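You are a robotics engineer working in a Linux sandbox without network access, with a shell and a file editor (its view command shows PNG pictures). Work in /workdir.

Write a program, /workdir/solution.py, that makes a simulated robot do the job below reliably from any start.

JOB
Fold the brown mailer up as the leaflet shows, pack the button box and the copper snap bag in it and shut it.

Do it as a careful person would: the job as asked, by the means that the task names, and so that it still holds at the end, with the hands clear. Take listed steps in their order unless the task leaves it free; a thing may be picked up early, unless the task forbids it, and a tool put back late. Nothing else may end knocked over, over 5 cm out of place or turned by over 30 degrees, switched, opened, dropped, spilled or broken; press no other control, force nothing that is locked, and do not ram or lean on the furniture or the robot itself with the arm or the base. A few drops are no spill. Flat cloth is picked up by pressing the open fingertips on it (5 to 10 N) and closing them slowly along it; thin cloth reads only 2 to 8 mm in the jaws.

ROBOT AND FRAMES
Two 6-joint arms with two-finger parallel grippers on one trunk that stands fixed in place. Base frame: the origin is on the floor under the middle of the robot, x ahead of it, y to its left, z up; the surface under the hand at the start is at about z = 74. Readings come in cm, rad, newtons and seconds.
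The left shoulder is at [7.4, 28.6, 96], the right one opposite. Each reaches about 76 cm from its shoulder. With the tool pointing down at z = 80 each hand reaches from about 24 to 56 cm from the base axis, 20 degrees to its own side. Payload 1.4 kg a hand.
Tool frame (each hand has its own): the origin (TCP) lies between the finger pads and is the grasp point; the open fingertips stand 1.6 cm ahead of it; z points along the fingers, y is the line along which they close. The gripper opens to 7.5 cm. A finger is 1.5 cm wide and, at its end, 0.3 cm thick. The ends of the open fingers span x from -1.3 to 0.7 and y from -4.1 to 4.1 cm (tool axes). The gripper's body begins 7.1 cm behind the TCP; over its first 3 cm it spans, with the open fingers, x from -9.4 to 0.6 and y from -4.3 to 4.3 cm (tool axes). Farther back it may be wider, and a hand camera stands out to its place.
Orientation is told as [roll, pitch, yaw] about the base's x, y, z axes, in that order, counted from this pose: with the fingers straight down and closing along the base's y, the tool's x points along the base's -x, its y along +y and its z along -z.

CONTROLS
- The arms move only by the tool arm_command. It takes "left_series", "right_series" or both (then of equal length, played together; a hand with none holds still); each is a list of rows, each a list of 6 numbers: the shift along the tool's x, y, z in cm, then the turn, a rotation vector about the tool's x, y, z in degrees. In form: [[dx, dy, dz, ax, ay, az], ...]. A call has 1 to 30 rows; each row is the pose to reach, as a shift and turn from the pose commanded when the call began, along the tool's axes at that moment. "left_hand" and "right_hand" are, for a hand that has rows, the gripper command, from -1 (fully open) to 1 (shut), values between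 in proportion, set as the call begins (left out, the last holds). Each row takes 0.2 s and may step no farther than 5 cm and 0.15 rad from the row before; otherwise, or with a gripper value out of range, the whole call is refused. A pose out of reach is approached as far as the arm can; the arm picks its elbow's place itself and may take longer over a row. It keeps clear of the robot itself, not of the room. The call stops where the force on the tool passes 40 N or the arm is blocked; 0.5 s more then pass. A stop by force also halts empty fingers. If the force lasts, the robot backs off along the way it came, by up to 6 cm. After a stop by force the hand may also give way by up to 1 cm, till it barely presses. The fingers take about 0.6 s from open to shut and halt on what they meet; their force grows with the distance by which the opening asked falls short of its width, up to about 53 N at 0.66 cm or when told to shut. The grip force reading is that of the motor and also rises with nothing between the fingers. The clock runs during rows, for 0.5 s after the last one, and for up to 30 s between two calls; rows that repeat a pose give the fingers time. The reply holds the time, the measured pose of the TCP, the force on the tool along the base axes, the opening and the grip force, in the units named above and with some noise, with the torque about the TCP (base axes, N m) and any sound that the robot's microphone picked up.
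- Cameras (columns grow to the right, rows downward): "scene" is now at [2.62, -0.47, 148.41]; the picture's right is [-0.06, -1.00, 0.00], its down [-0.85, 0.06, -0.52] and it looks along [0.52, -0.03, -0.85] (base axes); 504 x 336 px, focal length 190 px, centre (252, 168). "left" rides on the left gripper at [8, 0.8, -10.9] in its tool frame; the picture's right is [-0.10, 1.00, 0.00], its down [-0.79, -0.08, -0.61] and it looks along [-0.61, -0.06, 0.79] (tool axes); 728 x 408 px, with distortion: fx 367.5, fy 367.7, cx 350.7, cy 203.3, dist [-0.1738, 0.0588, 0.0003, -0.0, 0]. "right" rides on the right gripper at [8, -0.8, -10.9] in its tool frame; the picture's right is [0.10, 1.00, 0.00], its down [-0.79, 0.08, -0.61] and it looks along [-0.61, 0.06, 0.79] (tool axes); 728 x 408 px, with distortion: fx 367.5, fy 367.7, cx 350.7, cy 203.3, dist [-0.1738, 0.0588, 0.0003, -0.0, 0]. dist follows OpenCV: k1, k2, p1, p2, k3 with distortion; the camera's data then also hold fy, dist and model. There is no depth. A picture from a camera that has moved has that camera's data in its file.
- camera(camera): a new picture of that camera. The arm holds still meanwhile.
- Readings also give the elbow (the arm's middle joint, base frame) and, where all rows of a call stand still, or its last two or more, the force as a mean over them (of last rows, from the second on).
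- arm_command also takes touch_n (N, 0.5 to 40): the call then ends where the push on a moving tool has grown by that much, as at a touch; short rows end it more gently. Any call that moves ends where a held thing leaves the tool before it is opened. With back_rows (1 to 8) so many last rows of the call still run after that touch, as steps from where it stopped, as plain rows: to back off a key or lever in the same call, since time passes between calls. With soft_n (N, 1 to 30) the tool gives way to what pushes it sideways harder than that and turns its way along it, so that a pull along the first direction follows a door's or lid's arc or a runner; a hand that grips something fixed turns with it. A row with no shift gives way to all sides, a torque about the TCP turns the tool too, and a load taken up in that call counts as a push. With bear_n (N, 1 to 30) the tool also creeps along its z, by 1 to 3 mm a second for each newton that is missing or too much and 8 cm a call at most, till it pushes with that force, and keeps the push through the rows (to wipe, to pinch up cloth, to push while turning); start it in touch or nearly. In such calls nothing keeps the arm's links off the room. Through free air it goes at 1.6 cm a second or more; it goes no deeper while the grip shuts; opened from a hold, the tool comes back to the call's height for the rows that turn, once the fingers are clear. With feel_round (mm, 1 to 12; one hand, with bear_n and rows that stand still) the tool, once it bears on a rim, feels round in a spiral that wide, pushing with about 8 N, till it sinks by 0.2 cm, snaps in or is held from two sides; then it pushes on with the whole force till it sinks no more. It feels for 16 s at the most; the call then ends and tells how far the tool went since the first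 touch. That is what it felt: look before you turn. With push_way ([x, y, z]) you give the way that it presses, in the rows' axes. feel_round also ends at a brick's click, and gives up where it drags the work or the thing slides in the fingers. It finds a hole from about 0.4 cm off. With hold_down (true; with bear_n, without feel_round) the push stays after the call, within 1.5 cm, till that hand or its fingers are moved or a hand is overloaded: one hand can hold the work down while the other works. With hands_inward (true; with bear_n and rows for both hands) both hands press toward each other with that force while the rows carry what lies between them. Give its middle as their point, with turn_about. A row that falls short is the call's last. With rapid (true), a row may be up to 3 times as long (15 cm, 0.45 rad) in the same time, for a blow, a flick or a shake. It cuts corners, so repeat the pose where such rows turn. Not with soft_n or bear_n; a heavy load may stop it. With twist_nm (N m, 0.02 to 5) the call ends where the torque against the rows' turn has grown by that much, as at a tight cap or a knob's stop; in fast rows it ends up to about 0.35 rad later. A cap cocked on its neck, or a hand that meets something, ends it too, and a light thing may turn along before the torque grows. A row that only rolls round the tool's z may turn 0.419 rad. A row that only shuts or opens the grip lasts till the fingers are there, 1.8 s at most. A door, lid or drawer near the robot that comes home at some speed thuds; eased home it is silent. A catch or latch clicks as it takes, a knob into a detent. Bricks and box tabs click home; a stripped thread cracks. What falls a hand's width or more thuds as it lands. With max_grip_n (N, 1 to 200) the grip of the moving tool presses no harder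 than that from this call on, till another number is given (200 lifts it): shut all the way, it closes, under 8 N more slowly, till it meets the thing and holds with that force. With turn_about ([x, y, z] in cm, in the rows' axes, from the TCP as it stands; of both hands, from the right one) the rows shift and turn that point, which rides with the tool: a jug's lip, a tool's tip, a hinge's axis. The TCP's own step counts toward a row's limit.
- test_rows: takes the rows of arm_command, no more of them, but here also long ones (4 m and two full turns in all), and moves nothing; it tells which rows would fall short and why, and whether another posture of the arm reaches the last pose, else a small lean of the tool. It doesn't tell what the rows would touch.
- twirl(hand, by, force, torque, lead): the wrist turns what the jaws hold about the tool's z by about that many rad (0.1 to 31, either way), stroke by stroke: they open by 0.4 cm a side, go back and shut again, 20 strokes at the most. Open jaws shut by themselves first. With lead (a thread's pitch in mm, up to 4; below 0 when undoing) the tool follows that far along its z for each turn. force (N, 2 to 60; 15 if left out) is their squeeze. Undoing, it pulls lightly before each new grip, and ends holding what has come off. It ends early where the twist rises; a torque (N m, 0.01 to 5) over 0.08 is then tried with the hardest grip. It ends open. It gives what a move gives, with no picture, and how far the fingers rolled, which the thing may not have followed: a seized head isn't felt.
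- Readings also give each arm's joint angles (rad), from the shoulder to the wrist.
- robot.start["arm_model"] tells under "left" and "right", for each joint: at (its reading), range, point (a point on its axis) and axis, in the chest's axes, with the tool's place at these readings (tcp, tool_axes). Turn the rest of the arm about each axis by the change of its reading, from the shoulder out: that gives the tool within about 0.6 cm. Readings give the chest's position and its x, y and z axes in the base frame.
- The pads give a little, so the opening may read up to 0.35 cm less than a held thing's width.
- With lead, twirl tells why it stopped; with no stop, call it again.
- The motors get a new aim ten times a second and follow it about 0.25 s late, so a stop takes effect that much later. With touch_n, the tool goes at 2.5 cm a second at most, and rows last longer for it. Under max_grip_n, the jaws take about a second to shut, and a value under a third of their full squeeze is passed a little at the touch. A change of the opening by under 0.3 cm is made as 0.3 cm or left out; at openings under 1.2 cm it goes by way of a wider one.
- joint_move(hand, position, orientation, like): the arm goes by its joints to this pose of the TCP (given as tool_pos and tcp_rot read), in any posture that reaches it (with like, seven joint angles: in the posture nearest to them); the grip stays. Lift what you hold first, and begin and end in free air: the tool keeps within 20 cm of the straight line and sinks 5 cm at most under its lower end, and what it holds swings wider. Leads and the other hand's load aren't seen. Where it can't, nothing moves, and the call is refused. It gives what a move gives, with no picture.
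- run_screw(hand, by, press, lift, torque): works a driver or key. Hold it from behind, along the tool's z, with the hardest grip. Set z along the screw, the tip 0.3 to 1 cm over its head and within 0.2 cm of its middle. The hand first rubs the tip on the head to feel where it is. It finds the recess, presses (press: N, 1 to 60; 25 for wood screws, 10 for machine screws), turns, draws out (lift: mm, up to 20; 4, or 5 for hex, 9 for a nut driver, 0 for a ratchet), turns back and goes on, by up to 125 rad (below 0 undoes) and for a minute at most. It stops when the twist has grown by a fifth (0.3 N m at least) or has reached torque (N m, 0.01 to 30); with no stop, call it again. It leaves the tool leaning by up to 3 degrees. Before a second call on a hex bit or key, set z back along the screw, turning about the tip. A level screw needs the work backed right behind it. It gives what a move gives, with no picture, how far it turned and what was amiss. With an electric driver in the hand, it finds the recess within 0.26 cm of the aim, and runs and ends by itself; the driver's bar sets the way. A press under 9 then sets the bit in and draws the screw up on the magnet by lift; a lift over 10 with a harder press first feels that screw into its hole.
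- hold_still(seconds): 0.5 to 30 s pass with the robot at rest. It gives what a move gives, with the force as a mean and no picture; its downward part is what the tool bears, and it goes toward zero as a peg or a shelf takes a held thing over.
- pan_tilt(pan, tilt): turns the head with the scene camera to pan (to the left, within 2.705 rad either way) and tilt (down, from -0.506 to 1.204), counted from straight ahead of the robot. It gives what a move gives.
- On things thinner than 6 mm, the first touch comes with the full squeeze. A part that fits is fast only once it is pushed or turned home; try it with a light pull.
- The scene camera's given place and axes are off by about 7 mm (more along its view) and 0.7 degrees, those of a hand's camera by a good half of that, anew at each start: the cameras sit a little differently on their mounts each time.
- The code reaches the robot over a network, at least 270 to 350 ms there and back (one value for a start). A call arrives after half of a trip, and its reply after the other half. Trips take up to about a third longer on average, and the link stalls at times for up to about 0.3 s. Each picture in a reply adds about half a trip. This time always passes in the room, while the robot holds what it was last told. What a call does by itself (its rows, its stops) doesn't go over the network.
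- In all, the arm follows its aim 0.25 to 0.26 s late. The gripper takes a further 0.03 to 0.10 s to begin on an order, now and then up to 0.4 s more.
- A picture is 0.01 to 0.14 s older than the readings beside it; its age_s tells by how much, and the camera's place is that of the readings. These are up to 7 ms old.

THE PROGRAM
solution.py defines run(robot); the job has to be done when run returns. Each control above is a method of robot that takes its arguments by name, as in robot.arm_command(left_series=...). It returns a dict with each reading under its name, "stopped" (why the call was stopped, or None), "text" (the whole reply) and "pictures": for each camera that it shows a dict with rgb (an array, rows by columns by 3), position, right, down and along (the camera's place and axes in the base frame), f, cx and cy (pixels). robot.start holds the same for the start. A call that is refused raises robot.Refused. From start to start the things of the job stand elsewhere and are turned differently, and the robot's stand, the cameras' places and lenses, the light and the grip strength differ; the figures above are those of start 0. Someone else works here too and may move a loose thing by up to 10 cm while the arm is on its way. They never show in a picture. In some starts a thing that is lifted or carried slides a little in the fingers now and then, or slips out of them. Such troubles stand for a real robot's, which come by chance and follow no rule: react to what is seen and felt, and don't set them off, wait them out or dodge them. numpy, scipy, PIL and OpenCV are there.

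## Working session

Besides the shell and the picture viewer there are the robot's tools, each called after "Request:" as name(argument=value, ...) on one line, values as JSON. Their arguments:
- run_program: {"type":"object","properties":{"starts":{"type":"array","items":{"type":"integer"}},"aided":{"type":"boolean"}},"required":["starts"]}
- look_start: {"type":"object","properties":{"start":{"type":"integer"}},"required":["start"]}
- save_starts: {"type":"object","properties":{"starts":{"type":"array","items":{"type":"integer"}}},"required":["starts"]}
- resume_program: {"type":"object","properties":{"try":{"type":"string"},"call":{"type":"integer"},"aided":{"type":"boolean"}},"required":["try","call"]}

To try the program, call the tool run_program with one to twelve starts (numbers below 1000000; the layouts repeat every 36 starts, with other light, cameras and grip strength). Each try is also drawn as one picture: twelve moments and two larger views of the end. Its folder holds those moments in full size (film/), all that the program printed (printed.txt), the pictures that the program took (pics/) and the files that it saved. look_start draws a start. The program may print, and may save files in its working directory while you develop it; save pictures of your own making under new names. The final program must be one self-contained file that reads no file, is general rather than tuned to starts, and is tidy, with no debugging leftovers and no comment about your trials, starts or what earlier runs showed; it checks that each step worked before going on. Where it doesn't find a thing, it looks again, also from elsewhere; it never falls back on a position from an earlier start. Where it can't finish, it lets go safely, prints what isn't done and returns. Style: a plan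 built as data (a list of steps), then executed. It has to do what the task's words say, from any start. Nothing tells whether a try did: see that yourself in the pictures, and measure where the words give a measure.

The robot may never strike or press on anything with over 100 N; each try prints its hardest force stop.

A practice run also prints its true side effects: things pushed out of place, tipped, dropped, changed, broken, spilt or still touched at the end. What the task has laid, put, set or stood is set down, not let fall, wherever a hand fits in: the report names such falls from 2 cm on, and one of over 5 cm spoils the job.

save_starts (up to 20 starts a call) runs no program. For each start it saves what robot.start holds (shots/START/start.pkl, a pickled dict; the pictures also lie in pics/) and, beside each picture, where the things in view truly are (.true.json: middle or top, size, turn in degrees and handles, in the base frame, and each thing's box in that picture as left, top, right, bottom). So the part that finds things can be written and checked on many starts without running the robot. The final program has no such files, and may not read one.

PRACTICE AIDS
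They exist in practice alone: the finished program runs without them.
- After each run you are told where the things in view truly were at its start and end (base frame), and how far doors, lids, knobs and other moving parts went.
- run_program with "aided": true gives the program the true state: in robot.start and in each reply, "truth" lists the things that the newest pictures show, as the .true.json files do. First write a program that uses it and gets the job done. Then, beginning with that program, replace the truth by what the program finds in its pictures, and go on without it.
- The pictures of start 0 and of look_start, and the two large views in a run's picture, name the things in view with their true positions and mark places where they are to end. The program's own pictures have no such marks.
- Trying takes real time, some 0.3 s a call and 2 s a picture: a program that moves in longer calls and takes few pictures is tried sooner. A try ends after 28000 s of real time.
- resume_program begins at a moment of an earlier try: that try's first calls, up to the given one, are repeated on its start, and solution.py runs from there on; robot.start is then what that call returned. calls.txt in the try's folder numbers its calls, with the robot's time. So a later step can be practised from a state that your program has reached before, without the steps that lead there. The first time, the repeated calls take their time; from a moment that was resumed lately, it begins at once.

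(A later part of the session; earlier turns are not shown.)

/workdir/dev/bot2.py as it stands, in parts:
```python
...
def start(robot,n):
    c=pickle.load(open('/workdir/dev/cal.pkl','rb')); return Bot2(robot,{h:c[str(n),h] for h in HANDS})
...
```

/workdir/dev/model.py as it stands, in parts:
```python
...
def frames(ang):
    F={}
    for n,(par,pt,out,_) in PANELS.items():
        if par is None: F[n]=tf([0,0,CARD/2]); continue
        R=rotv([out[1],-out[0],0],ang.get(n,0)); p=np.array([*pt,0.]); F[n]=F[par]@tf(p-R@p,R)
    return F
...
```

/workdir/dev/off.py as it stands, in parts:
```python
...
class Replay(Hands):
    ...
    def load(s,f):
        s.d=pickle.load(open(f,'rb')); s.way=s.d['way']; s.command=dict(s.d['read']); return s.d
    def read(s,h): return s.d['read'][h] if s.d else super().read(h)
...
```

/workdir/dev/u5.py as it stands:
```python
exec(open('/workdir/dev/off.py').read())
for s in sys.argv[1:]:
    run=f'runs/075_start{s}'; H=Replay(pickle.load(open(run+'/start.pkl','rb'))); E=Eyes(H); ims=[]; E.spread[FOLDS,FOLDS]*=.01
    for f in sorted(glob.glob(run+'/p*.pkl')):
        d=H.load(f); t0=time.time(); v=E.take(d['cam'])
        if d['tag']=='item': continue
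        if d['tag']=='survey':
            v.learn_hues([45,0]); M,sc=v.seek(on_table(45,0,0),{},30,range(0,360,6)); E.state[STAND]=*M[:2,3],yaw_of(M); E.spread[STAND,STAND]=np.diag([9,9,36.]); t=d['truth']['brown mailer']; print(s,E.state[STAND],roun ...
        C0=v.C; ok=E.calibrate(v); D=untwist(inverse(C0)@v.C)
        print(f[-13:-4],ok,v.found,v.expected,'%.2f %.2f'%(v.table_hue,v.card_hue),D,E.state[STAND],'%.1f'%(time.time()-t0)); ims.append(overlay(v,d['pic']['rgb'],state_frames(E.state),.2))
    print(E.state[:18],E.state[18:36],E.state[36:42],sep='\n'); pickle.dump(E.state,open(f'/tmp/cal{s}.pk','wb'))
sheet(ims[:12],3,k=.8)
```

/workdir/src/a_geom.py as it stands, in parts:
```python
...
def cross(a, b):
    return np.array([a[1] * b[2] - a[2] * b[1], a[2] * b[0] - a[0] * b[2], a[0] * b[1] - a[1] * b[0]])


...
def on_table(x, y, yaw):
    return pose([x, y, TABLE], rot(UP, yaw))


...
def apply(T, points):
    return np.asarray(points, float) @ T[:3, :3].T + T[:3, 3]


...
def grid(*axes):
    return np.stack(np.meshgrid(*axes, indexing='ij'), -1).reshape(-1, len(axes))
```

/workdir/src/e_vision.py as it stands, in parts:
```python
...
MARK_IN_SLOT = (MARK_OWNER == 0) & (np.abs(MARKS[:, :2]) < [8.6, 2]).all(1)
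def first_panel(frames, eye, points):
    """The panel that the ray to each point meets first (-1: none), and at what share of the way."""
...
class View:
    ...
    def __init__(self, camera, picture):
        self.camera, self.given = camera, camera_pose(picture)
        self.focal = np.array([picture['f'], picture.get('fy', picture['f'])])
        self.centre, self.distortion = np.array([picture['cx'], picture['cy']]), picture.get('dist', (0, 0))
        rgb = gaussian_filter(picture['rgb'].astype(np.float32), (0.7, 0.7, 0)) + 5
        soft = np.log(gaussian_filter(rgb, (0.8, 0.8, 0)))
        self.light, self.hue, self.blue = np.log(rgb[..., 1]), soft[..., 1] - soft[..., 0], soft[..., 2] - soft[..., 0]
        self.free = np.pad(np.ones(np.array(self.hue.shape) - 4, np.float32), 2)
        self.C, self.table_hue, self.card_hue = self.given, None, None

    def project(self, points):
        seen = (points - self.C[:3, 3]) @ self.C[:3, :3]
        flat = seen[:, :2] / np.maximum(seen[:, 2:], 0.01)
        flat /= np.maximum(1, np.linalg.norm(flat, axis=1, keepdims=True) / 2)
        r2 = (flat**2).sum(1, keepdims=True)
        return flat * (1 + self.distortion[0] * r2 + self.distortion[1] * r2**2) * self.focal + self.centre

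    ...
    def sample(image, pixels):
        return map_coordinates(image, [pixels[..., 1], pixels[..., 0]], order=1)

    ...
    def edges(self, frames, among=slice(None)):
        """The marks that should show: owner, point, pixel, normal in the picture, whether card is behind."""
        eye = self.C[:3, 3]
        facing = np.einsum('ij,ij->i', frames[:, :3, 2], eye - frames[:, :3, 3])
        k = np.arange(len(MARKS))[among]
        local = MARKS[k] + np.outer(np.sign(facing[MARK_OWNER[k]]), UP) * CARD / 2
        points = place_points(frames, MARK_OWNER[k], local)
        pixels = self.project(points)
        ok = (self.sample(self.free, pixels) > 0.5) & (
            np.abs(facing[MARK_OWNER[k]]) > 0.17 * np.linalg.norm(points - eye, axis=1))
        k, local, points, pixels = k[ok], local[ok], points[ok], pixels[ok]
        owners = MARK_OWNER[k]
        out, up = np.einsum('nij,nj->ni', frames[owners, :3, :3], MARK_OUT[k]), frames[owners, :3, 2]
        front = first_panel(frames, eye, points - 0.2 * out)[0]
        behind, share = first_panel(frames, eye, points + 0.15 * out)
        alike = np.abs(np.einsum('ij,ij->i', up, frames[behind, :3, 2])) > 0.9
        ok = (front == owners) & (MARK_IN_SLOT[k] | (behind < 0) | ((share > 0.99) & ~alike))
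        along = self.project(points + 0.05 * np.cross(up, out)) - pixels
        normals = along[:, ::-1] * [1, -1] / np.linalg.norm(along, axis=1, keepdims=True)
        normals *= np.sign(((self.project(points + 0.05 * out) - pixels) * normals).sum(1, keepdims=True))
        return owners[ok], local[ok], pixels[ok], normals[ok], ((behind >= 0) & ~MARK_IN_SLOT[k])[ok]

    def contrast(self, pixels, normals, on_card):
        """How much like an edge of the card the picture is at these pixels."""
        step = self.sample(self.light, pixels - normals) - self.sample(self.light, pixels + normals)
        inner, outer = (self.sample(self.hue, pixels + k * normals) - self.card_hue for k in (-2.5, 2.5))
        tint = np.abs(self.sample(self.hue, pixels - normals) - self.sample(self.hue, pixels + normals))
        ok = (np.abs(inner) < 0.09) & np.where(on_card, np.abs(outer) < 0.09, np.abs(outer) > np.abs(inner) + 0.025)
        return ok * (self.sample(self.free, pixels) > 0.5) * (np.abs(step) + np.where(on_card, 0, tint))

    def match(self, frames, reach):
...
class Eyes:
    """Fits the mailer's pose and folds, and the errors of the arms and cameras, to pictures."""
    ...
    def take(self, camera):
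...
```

View /workdir/v/a.png

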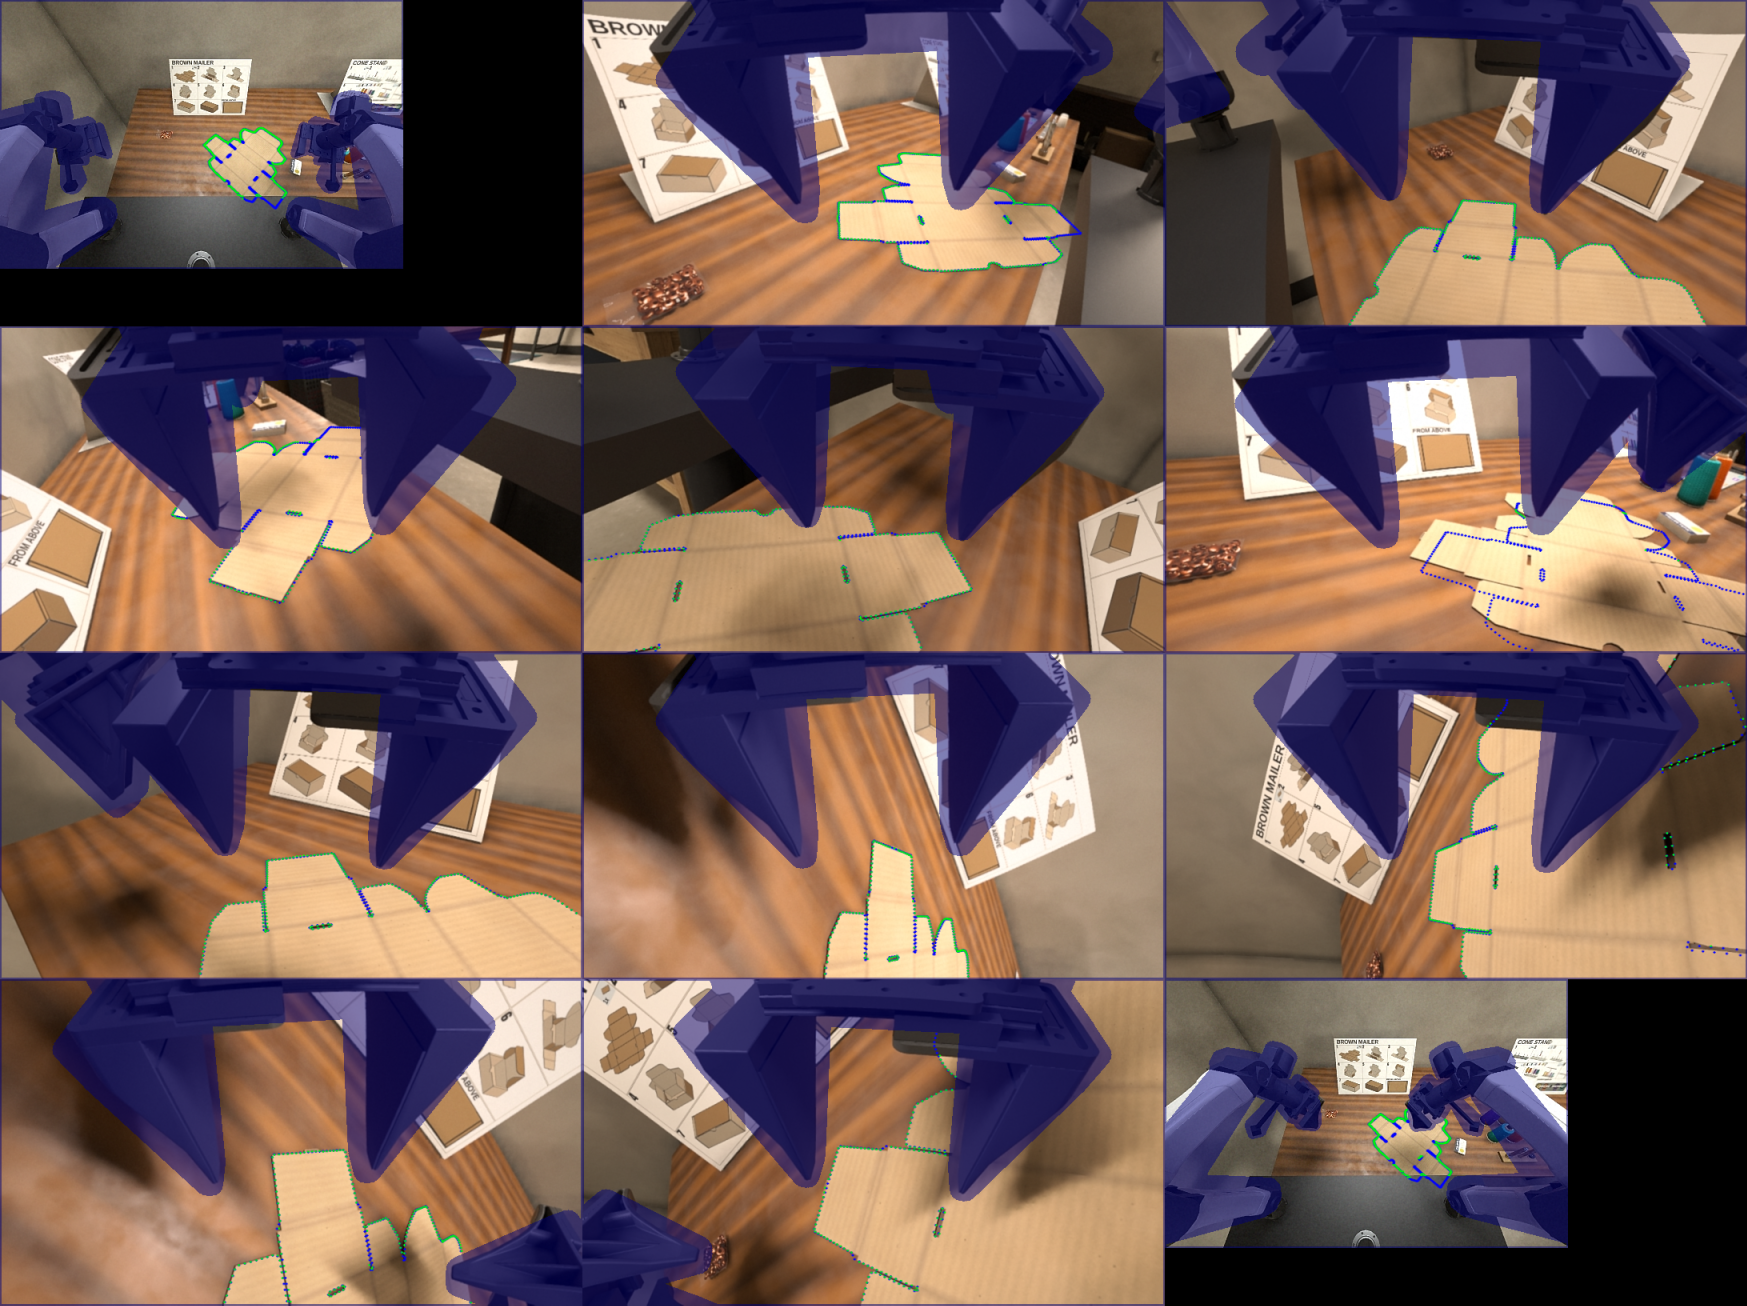

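```bash
cd /workdir; cat > dev/u6.py <<'E'
exec(open('/workdir/dev/off.py').read())
for s in (13,28,24):
    run=f'runs/075_start{s}'; H=Replay(pickle.load(open(run+'/start.pkl','rb'))); E=Eyes(H)
    E.state=pickle.load(open('/tmp/cal13.pk','rb')) if s==13 else E.state
    for cam in ('left','right','scene'):
        L=[]
        for f in sorted(glob.glob(run+f'/p*{cam}.pkl')):
            d=H.load(f); v=E.take(cam); t=d['truth']['brown mailer']; M=on_table(*t['centre'][:2],t['yaw'])
            P=apply(M,grid(np.arange(-5,5,.2),np.arange(-6,20,.2),[.3])); uv=v.project(P); k=v.sample(v.free,uv)>.9
            rgb=gaussian_filter(d['pic']['rgb'].astype(float),(1,1,0)); L.append(np.column_stack([v.sample(rgb[...,i],uv[k]) for i in range(3)]))
        L=np.vstack(L); out=''
        for g in range(20,250,20):
            k=(L[:,1]>=g)&(L[:,1]<g+20)
            if k.sum()>20: m=np.median(L[k],0); out+=' %d:%d,%d(%.2f %.2f)'%(m[1],m[0],m[2],np.log((m[1]+5)/(m[0]+5)),np.log((m[2]+5)/(m[1]+5)))
        print(s,cam,out)
E
python dev/u6.py
```

```text
13 left  72:96,47(-0.28 -0.38) 92:122,63(-0.26 -0.35) 107:141,74(-0.26 -0.35) 133:171,95(-0.24 -0.33) 150:190,107(-0.23 -0.32) 170:214,123(-0.23 -0.31) 191:239,141(-0.22 -0.29) 208:253,154(-0.19 -0.29) 229:254,176(-0.10 -0.26) 243:254,187(-0.05 -0.25)
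13 right  37:44,32(-0.14 -0.14) 51:58,41(-0.12 -0.20) 72:96,48(-0.27 -0.37) 90:119,62(-0.26 -0.35) 111:144,77(-0.25 -0.34) 131:166,91(-0.23 -0.34) 151:191,109(-0.22 -0.31) 172:216,126(-0.22 -0.30) 190:237,140(-0.21 -0.29) 204:252,151(-0.21 -0.29)
13 scene  118:141,86(-0.17 -0.30) 129:153,94(-0.17 -0.30) 149:176,109(-0.16 -0.30) 171:201,128(-0.15 -0.28) 195:226,149(-0.14 -0.26) 203:234,155(-0.14 -0.26)
28 left  110:136,78(-0.20 -0.33) 135:162,96(-0.18 -0.32) 151:181,109(-0.17 -0.32) 175:207,130(-0.16 -0.29) 189:222,140(-0.16 -0.29) 206:242,153(-0.16 -0.29)
28 right  75:89,55(-0.16 -0.28) 85:102,63(-0.16 -0.29) 114:136,85(-0.17 -0.28) 132:154,97(-0.15 -0.29) 151:176,114(-0.15 -0.27) 174:202,133(-0.15 -0.26) 192:222,148(-0.14 -0.25) 201:231,156(-0.14 -0.25)
28 scene  196:235,147(-0.18 -0.28) 214:253,162(-0.16 -0.27) 221:254,168(-0.13 -0.27)
24 left  67:82,50(-0.19 -0.27) 90:110,65(-0.19 -0.31) 116:144,80(-0.21 -0.35) 132:162,90(-0.20 -0.36) 142:175,98(-0.20 -0.36)
24 right  116:143,79(-0.20 -0.36) 132:161,89(-0.19 -0.38) 144:175,97(-0.19 -0.38)
24 scene  96:124,65(-0.24 -0.37) 109:138,73(-0.23 -0.37)
```

```bash
cd /workdir; python - <<'E'
s=open('src/e_vision.py').read()
s=s.replace("""        rgb = gaussian_filter(picture['rgb'].astype(np.float32), (0.7, 0.7, 0)) + 5
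""","""        rgb = picture['rgb'].astype(np.float32) + 5
        red, green, blue = np.moveaxis(rgb, 2, 0)
        red[:] = np.where(red > 254, np.maximum(red, green * (green / blue)**0.65), red)    # mend burnt-out red
        rgb = gaussian_filter(rgb, (0.7, 0.7, 0))
""")
a=s.index("        front = first_panel(frames, eye, points - 0.2"); b=s.index("    def contrast")
s=s[:a]+'''        along = self.project(points + 0.05 * np.cross(up, out)) - pixels
        normals = along[:, ::-1] * [1, -1] / np.linalg.norm(along, axis=1, keepdims=True)
        spread = ((self.project(points + 0.05 * out) - pixels) * normals).sum(1, keepdims=True) / 0.05
        normals *= np.sign(spread)
        aside = out * np.clip(2.5 / np.abs(spread), 0.2, 2)
        front = first_panel(frames, eye, points - aside)[0]
        behind, share = first_panel(frames, eye, points + aside)
        alike = np.abs(np.einsum('ij,ij->i', up, frames[behind, :3, 2])) > 0.9
        ok = (front == owners) & (first_panel(frames, eye, points - 0.1 * out)[0] == owners) & np.where(
            MARK_IN_SLOT[k], np.abs(spread[:, 0]) > 7, (behind < 0) | ((share > 0.97) & ~alike))
        return owners[ok], local[ok], pixels[ok], normals[ok], ((behind >= 0) & ~MARK_IN_SLOT[k])[ok]

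'''+s[b:]
open('src/e_vision.py','w').write(s)
E
python dev/u5.py 0 19 24 28 7 13 | cut -c1-150
```

```text
0 [ 51.5 -10.   96. ] 0.77 [50.9, -8.9, 74.1] 96.0
p01_scene True 290 320 -0.28 -0.14 [ 0.03  0.1   0.65 -0.28 -0.23  0.18] [50.78 -9.37 96.29] 0.3
/p02_left True 192 309 -0.27 -0.10 [ 0.24  0.21  0.27 -2.59 -1.93  1.48] [50.89 -9.45 96.43] 0.2
p03_right True 273 286 -0.30 -0.11 [-0.36 -0.1  -0.09 -0.73 -0.98 -5.04] [51.27 -9.49 96.58] 0.2
/p04_left True 223 241 -0.27 -0.10 [-0.36  0.08 -0.59  0.06 -0.1  -0.49] [50.89 -9.51 96.4 ] 0.2
p05_right True 213 229 -0.30 -0.11 [ 0.27  0.14  0.36  0.41 -0.12  0.03] [51.07 -9.27 96.36] 0.2
/p06_left True 204 243 -0.27 -0.10 [-0.41 -0.33 -0.71 -0.51  0.21 -0.33] [51.24 -9.31 96.58] 0.2
p07_right True 234 248 -0.30 -0.11 [ 0.09  0.17 -0.06 -0.32  0.06  0.2 ] [51.35 -9.31 96.56] 0.2
/p08_left True 197 226 -0.27 -0.10 [ 0.6  -0.05 -0.07 -0.34 -0.67 -0.02] [51.5  -9.24 96.21] 0.2
p09_right True 204 220 -0.30 -0.11 [ 0.06 -0.15 -0.2   0.29  0.41  0.23] [51.47 -9.24 96.19] 0.2
/p10_left True 161 182 -0.27 -0.10 [ 0.04 -0.1  -0.   -0.06  0.03 -0.08] [51.55 -9.3  96.16] 0.2
p11_right True 158 185 -0.30 -0.11 [-0.02 -0.01 -0.06  0.11 -0.01  0.05] [51.59 -9.26 96.18] 0.2
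p12_scene True 229 265 -0.28 -0.14 [ 0.03 -0.07 -0.   -0.07 -0.03  0.06] [51.54 -9.24 96.19] 0.2
/p13_left True 280 327 -0.27 -0.10 [-0.08 -0.06 -0.09 -0.1   0.03 -0.07] [51.55 -9.22 96.21] 0.4
p14_right True 190 197 -0.30 -0.11 [-0.07  0.05  0.   -0.1  -0.08 -0.1 ] [51.55 -9.24 96.22] 0.3
[ 0.61 -0.12  0.73 -2.67 -1.75  2.09  0.04 -0.01  0.37  0.25 -0.18  0.13  0.17  0.19 -0.64 -0.17 -0.33 -0.26]
[ 0.23  0.12  0.25 -4.09 -1.53 -0.99 -0.67 -0.    0.71  0.1  -0.93 -0.11  0.17 -0.02  0.6   0.26  0.18  0.1 ]
[ 0.01 -0.32  1.11 -0.12 -0.29  0.28]
19 [ 39.5  11.5 138. ] 0.95 [40.4, 11.5, 74.1] 138.0
p01_scene True 311 325 -0.34 -0.19 [ 0.    0.01 -0.14  0.21 -0.03  0.02] [ 40.04  11.59 138.34] 0.6
/p02_left True 252 289 -0.36 -0.19 [ 0.32 -0.18 -0.01 -1.68 -0.66  5.26] [ 40.7   11.69 138.37] 0.4
p03_right True 246 257 -0.36 -0.17 [-0.27  0.08 -0.3   1.31 -2.16 -1.67] [ 40.63  11.71 138.42] 0.3
/p04_left True 223 274 -0.36 -0.19 [ 0.23 -0.6  -0.06 -0.76 -0.4   0.1 ] [ 40.72  11.71 138.18] 0.3
p05_right True 260 284 -0.36 -0.17 [-0.16  0.3  -0.05  0.48 -0.44 -0.01] [ 40.66  11.48 137.95] 0.3
/p06_left True 199 211 -0.36 -0.19 [ 0.16 -0.02  0.01 -0.14  0.28  0.46] [ 40.6   11.56 137.87] 0.3
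p07_right True 226 244 -0.36 -0.17 [ 0.08  0.05  0.14  0.04  0.12 -0.  ] [ 40.58  11.57 137.84] 0.3
/p08_left True 202 229 -0.36 -0.19 [-0.12 -0.08 -0.26  0.22  0.32 -0.03] [ 40.54  11.59 137.92] 0.3
p09_right True 172 181 -0.36 -0.17 [ 0.17 -0.03 -0.03  0.38  0.07  0.05] [ 40.5   11.62 137.82] 0.3
/p10_left True 154 200 -0.36 -0.19 [ 0.07 -0.01  0.02  0.2   0.08  0.11] [ 40.52  11.61 137.82] 0.3
p11_right True 110 147 -0.36 -0.17 [-0.01 -0.04  0.05  0.04 -0.1  -0.07] [ 40.55  11.63 137.83] 0.3
p12_scene True 300 313 -0.34 -0.19 [-0.02  0.02 -0.01  0.03  0.01  0.  ] [ 40.56  11.63 137.84] 0.2
/p13_left True 172 183 -0.36 -0.19 [-0.01 -0.01 -0.02 -0.01  0.04  0.07] [ 40.56  11.64 137.83] 0.3
p14_right True 259 274 -0.36 -0.17 [ 0.   -0.01 -0.04 -0.01 -0.02  0.06] [ 40.56  11.63 137.83] 0.4
[-0.27  0.15 -0.05 -2.31  0.13  3.86 -0.52 -0.15  0.24 -0.25 -0.43  0.17 -0.06 -0.07 -0.11 -0.31  0.25  0.25]
[ 0.58  0.19 -0.71  0.62 -2.93  1.5   0.19  0.06  0.08 -0.12 -0.78  0.23 -0.14 -0.27 -0.21  0.33 -0.06  0.  ]
[-0.18 -0.21  0.11  0.29  0.12  0.46]
24 [ 46.5  -5.5 -90. ] 0.93 [45.8, -5.1, 74.1] -87.0
p01_scene True 316 320 -0.40 -0.23 [ 0.01  0.01  0.29 -0.5  -0.19  0.17] [ 45.61  -5.39 -87.25] 0.6
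/p02_left True 269 279 -0.39 -0.20 [ 0.16 -0.45  0.24 -0.07 -0.61 -3.24] [ 45.24  -5.88 -87.28] 0.3
p03_right True 254 263 -0.38 -0.19 [ 0.11  0.08 -0.88  0.47 -0.75 -1.05] [ 45.45  -5.64 -87.15] 0.4
/p04_left True 193 227 -0.39 -0.20 [ 0.23  0.32 -0.33 -0.18 -0.18 -0.38] [ 45.2   -5.26 -87.07] 0.3
p05_right True 215 238 -0.38 -0.19 [-0.2   0.02 -0.05 -0.06  0.26  0.13] [ 45.15  -5.38 -87.11] 0.4
/p06_left True 248 262 -0.39 -0.20 [ 0.28 -0.17  0.14  0.13  0.09  0.54] [ 44.96  -5.37 -87.23] 0.3
p07_right True 239 259 -0.38 -0.19 [-0.21 -0.02 -0.02  0.15 -0.02 -0.3 ] [ 44.91  -5.38 -87.14] 0.4
/p08_left True 196 203 -0.39 -0.20 [-0.16 -0.22  0.16  0.19  0.01 -0.09] [ 44.9   -5.34 -87.07] 0.3
p09_right True 190 204 -0.38 -0.19 [ 0.01  0.03 -0.08  0.24  0.09  0.16] [ 44.87  -5.33 -87.13] 0.3
/p10_left True 203 241 -0.39 -0.20 [-0.01 -0.14 -0.05 -0.05  0.17  0.1 ] [ 44.94  -5.41 -87.17] 0.3
p11_right True 186 229 -0.38 -0.19 [ 0.09 -0.09 -0.1  -0.06 -0.26 -0.1 ] [ 44.95  -5.37 -87.19] 0.4
p12_scene True 283 287 -0.40 -0.23 [ 0.07  0.    0.   -0.02 -0.06  0.03] [ 44.94  -5.36 -87.21] 0.2
/p13_left True 294 304 -0.39 -0.20 [ 0.03  0.02  0.   -0.05  0.04  0.02] [ 44.95  -5.36 -87.21] 0.4
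p14_right True 247 256 -0.38 -0.19 [-0.08  0.04  0.01 -0.01 -0.07 -0.1 ] [ 44.94  -5.38 -87.21] 0.3
[ 0.63  0.12 -0.32  2.98 -2.33 -0.93  0.79  0.04 -0.06 -0.13 -0.87 -0.01  0.63 -0.5   0.13 -0.29  0.1  -0.05]
[-0.02 -0.01  0.26  0.25 -0.95 -0.28 -0.27  0.    0.37 -0.21 -0.95 -0.07 -0.21 -0.04 -0.23 -0.14 -0.08 -0.02]
[ 0.09  0.34 -0.12 -0.63 -0.25  0.14]
28 [ 45. -19. -42.] 0.95 [44.7, -17.5, 74.1] -40.0
p01_scene True 306 322 -0.32 -0.17 [ 0.03 -0.03 -0.15 -0.23 -0.44  0.34] [ 45.05 -18.49 -40.19] 0.6
/p02_left True 268 285 -0.34 -0.16 [0.26 0.06 0.31 0.35 0.08 1.43] [ 44.96 -18.2  -40.06] 0.4
p03_right True 250 271 -0.35 -0.15 [-0.2  -0.04  0.27 -1.73 -2.25  1.45] [ 44.78 -18.06 -39.88] 0.3
/p04_left True 195 226 -0.34 -0.16 [ 0.07  0.2  -0.41  0.47 -0.05 -0.34] [ 44.51 -17.77 -39.7 ] 0.3
p05_right True 209 217 -0.35 -0.15 [0.09 0.77 0.75 0.26 0.09 0.1 ] [ 44.77 -17.52 -39.83] 0.3
/p06_left True 274 289 -0.34 -0.16 [-0.13 -0.07 -0.1  -0.3   0.07  0.  ] [ 44.79 -17.51 -39.75] 0.4
p07_right True 215 243 -0.35 -0.15 [-0.25  0.04  0.03 -0.07 -0.17 -0.15] [ 44.77 -17.53 -39.71] 0.3
/p08_left True 230 236 -0.34 -0.16 [-0.01 -0.16 -0.1  -0.04 -0.29 -0.08] [ 44.81 -17.48 -39.79] 0.3
p09_right True 195 221 -0.35 -0.15 [-0.06 -0.03 -0.1   0.07  0.1  -0.  ] [ 44.83 -17.47 -39.78] 0.3
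/p10_left True 173 190 -0.34 -0.16 [ 0.11 -0.05  0.13  0.03  0.01  0.03] [ 44.92 -17.53 -39.84] 0.3
p11_right True 124 146 -0.35 -0.15 [ 0.06 -0.07 -0.02 -0.07 -0.23  0.01] [ 44.91 -17.51 -39.87] 0.3
p12_scene True 242 257 -0.32 -0.17 [ 0.05 -0.04 -0.04 -0.04 -0.07  0.02] [ 44.88 -17.51 -39.89] 0.2
/p13_left True 272 285 -0.34 -0.16 [-0.02 -0.01 -0.02 -0.04 -0.05 -0.02] [ 44.88 -17.5  -39.89] 0.3
p14_right True 179 189 -0.35 -0.15 [-0.07  0.02  0.02 -0.08 -0.01 -0.06] [ 44.87 -17.51 -39.89] 0.3
[-0.27  0.19  0.23 -0.41  1.56  0.45  0.24 -0.08  0.3  -0.09 -0.44 -0.14  0.17 -0.28 -0.36 -0.06 -0.25 -0.22]
[-0.24 -0.08 -0.02 -1.    0.44  2.89 -0.07 -0.13  0.31  0.22 -0.62 -0.01 -0.49  0.24  1.01 -0.23 -0.02  0.1 ]
[-0.33  0.05 -0.41 -0.3  -0.84  0.17]
7 [ 39.5   3.  -96. ] 0.94 [39.3, 2.5, 74.1] -97.0
p01_scene True 317 322 -0.38 -0.22 [ 0.01  0.11  0.25  0.58 -0.02  0.01] [ 40.39   3.15 -96.57] 0.5
/p02_left True 252 264 -0.38 -0.20 [ 0.53 -0.21  0.38 -3.54  0.87  3.62] [ 40.64   2.93 -96.75] 0.3
p03_right True 260 272 -0.47 -0.27 [-0.58  0.72  0.52 -2.74 -0.51 -0.02] [ 40.33   2.94 -96.8 ] 0.3
/p04_left True 210 259 -0.38 -0.20 [-0.   -0.38 -0.08 -0.21 -0.24 -0.16] [ 40.35   2.87 -96.99] 0.4
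p05_right True 231 241 -0.47 -0.27 [-0.05  0.18  0.08  0.23  0.01  0.23] [ 40.35   2.86 -97.07] 0.3
/p06_left True 242 256 -0.38 -0.20 [-0.13 -0.06 -0.18 -0.34  0.03  0.01] [ 40.37   2.87 -97.  ] 0.4
p07_right True 240 268 -0.47 -0.27 [ 0.01 -0.12 -0.16  0.02 -0.   -0.15] [ 40.34   2.87 -97.02] 0.3
/p08_left True 208 216 -0.38 -0.20 [-0.15 -0.16 -0.1   0.2  -0.21 -0.04] [ 40.34   2.85 -97.  ] 0.4
p09_right True 217 229 -0.47 -0.27 [-0.1   0.07 -0.21  0.12  0.32 -0.05] [ 40.35   2.88 -96.97] 0.3
/p10_left True 168 193 -0.38 -0.20 [-0.05 -0.14 -0.07 -0.04  0.17  0.07] [ 40.41   2.81 -96.98] 0.3
p11_right True 169 186 -0.47 -0.27 [ 0.06 -0.05 -0.06 -0.03 -0.22 -0.04] [ 40.41   2.83 -97.01] 0.2
p12_scene True 304 309 -0.38 -0.22 [ 0.01  0.12  0.07  0.13 -0.    0.02] [ 40.47   2.83 -97.01] 0.1
/p13_left True 232 240 -0.38 -0.20 [ 0.05  0.05  0.02 -0.04  0.04  0.09] [ 40.47   2.84 -97.  ] 0.3
p14_right True 253 258 -0.47 -0.27 [-0.03 -0.01 -0.02  0.04  0.03 -0.01] [ 40.47   2.84 -97.  ] 0.3
[ 0.4  -0.08  0.25 -4.19 -0.78  1.05 -0.37  0.19  0.38  0.2  -0.71  0.09 -0.09 -0.33  0.06 -0.16 -0.06 -0.02]
[-0.29 -0.17  0.08 -2.39  1.48  1.46  0.53 -0.15  0.31 -0.35 -0.4   0.17 -0.2   0.17 -0.21 -0.06  0.05  0.1 ]
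[0.08 0.28 0.3  0.72 0.18 0.35]
13 [  32.  -19. -138.] 0.9 [32.1, -20.0, 74.1] -135.0
p01_scene True 266 321 -0.30 -0.15 [-0.03  0.04  0.34 -0.22  0.07 -0.03] [  31.43  -19.52 -135.34] 0.4
/p02_left True 240 280 -0.38 -0.19 [-0.43 -0.48 -0.07 -1.09  0.63 -0.97] [  31.79  -19.74 -135.65] 0.2
p03_right True 185 190 -0.41 -0.22 [-0.24  0.76 -0.26  0.19  1.37 -3.28] [  31.91  -19.9  -135.84] 0.2
/p04_left True 124 165 -0.38 -0.19 [-0.43  0.15 -0.07  0.48  0.18 -0.13] [  31.87  -20.12 -135.87] 0.2
p05_right True 178 187 -0.41 -0.22 [ 0.38  0.29  0.17  0.38 -0.15  0.06] [  31.91  -19.96 -135.87] 0.2
/p06_left True 231 244 -0.38 -0.19 [-0.05 -0.1  -0.09 -0.12 -0.13 -0.15] [  31.9   -20.04 -135.74] 0.2
p07_right True 186 203 -0.41 -0.22 [-0.16  0.11 -0.1   0.13 -0.18 -0.65] [  31.9   -20.18 -135.53] 0.2
/p08_left True 144 155 -0.38 -0.19 [-0.12  0.04 -0.2   0.21 -0.3  -0.06] [  31.86  -20.21 -135.48] 0.3
p09_right True 180 225 -0.41 -0.22 [-0.06  0.06 -0.17  0.39 -0.24  0.17] [  31.81  -20.2  -135.59] 0.2
/p10_left True 158 168 -0.38 -0.19 [ 0.05 -0.03 -0.    0.03 -0.08  0.06] [  31.87  -20.24 -135.66] 0.2
p11_right True 125 135 -0.41 -0.22 [-0.04  0.13 -0.08 -0.04 -0.07 -0.06] [  31.8   -20.26 -135.65] 0.2
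p12_scene True 211 269 -0.30 -0.15 [-0.09  0.01  0.03  0.01  0.07 -0.04] [  31.81  -20.29 -135.63] 0.1
/p13_left True 263 296 -0.38 -0.19 [ 0.01 -0.03  0.01 -0.01  0.06 -0.08] [  31.8   -20.27 -135.61] 0.2
p14_right True 77 83 -0.41 -0.22 [-0.04  0.01 -0.02 -0.02 -0.05 -0.06] [  31.8   -20.29 -135.6 ] 0.2
[ 0.44  0.    0.76 -1.58 -0.91 -1.48 -0.2   0.25  0.4   0.19 -0.79  0.01 -0.31 -0.06  0.41  0.25 -0.19 -0.11]
[ 0.26 -0.09  0.22 -0.26 -1.13 -2.79 -0.11 -0.09  0.61  0.09 -0.9   0.13  0.03  0.5   0.01 -0.12 -0.03 -0.07]
[ 0.25 -0.15  0.7  -0.1   0.44  0.09]
```

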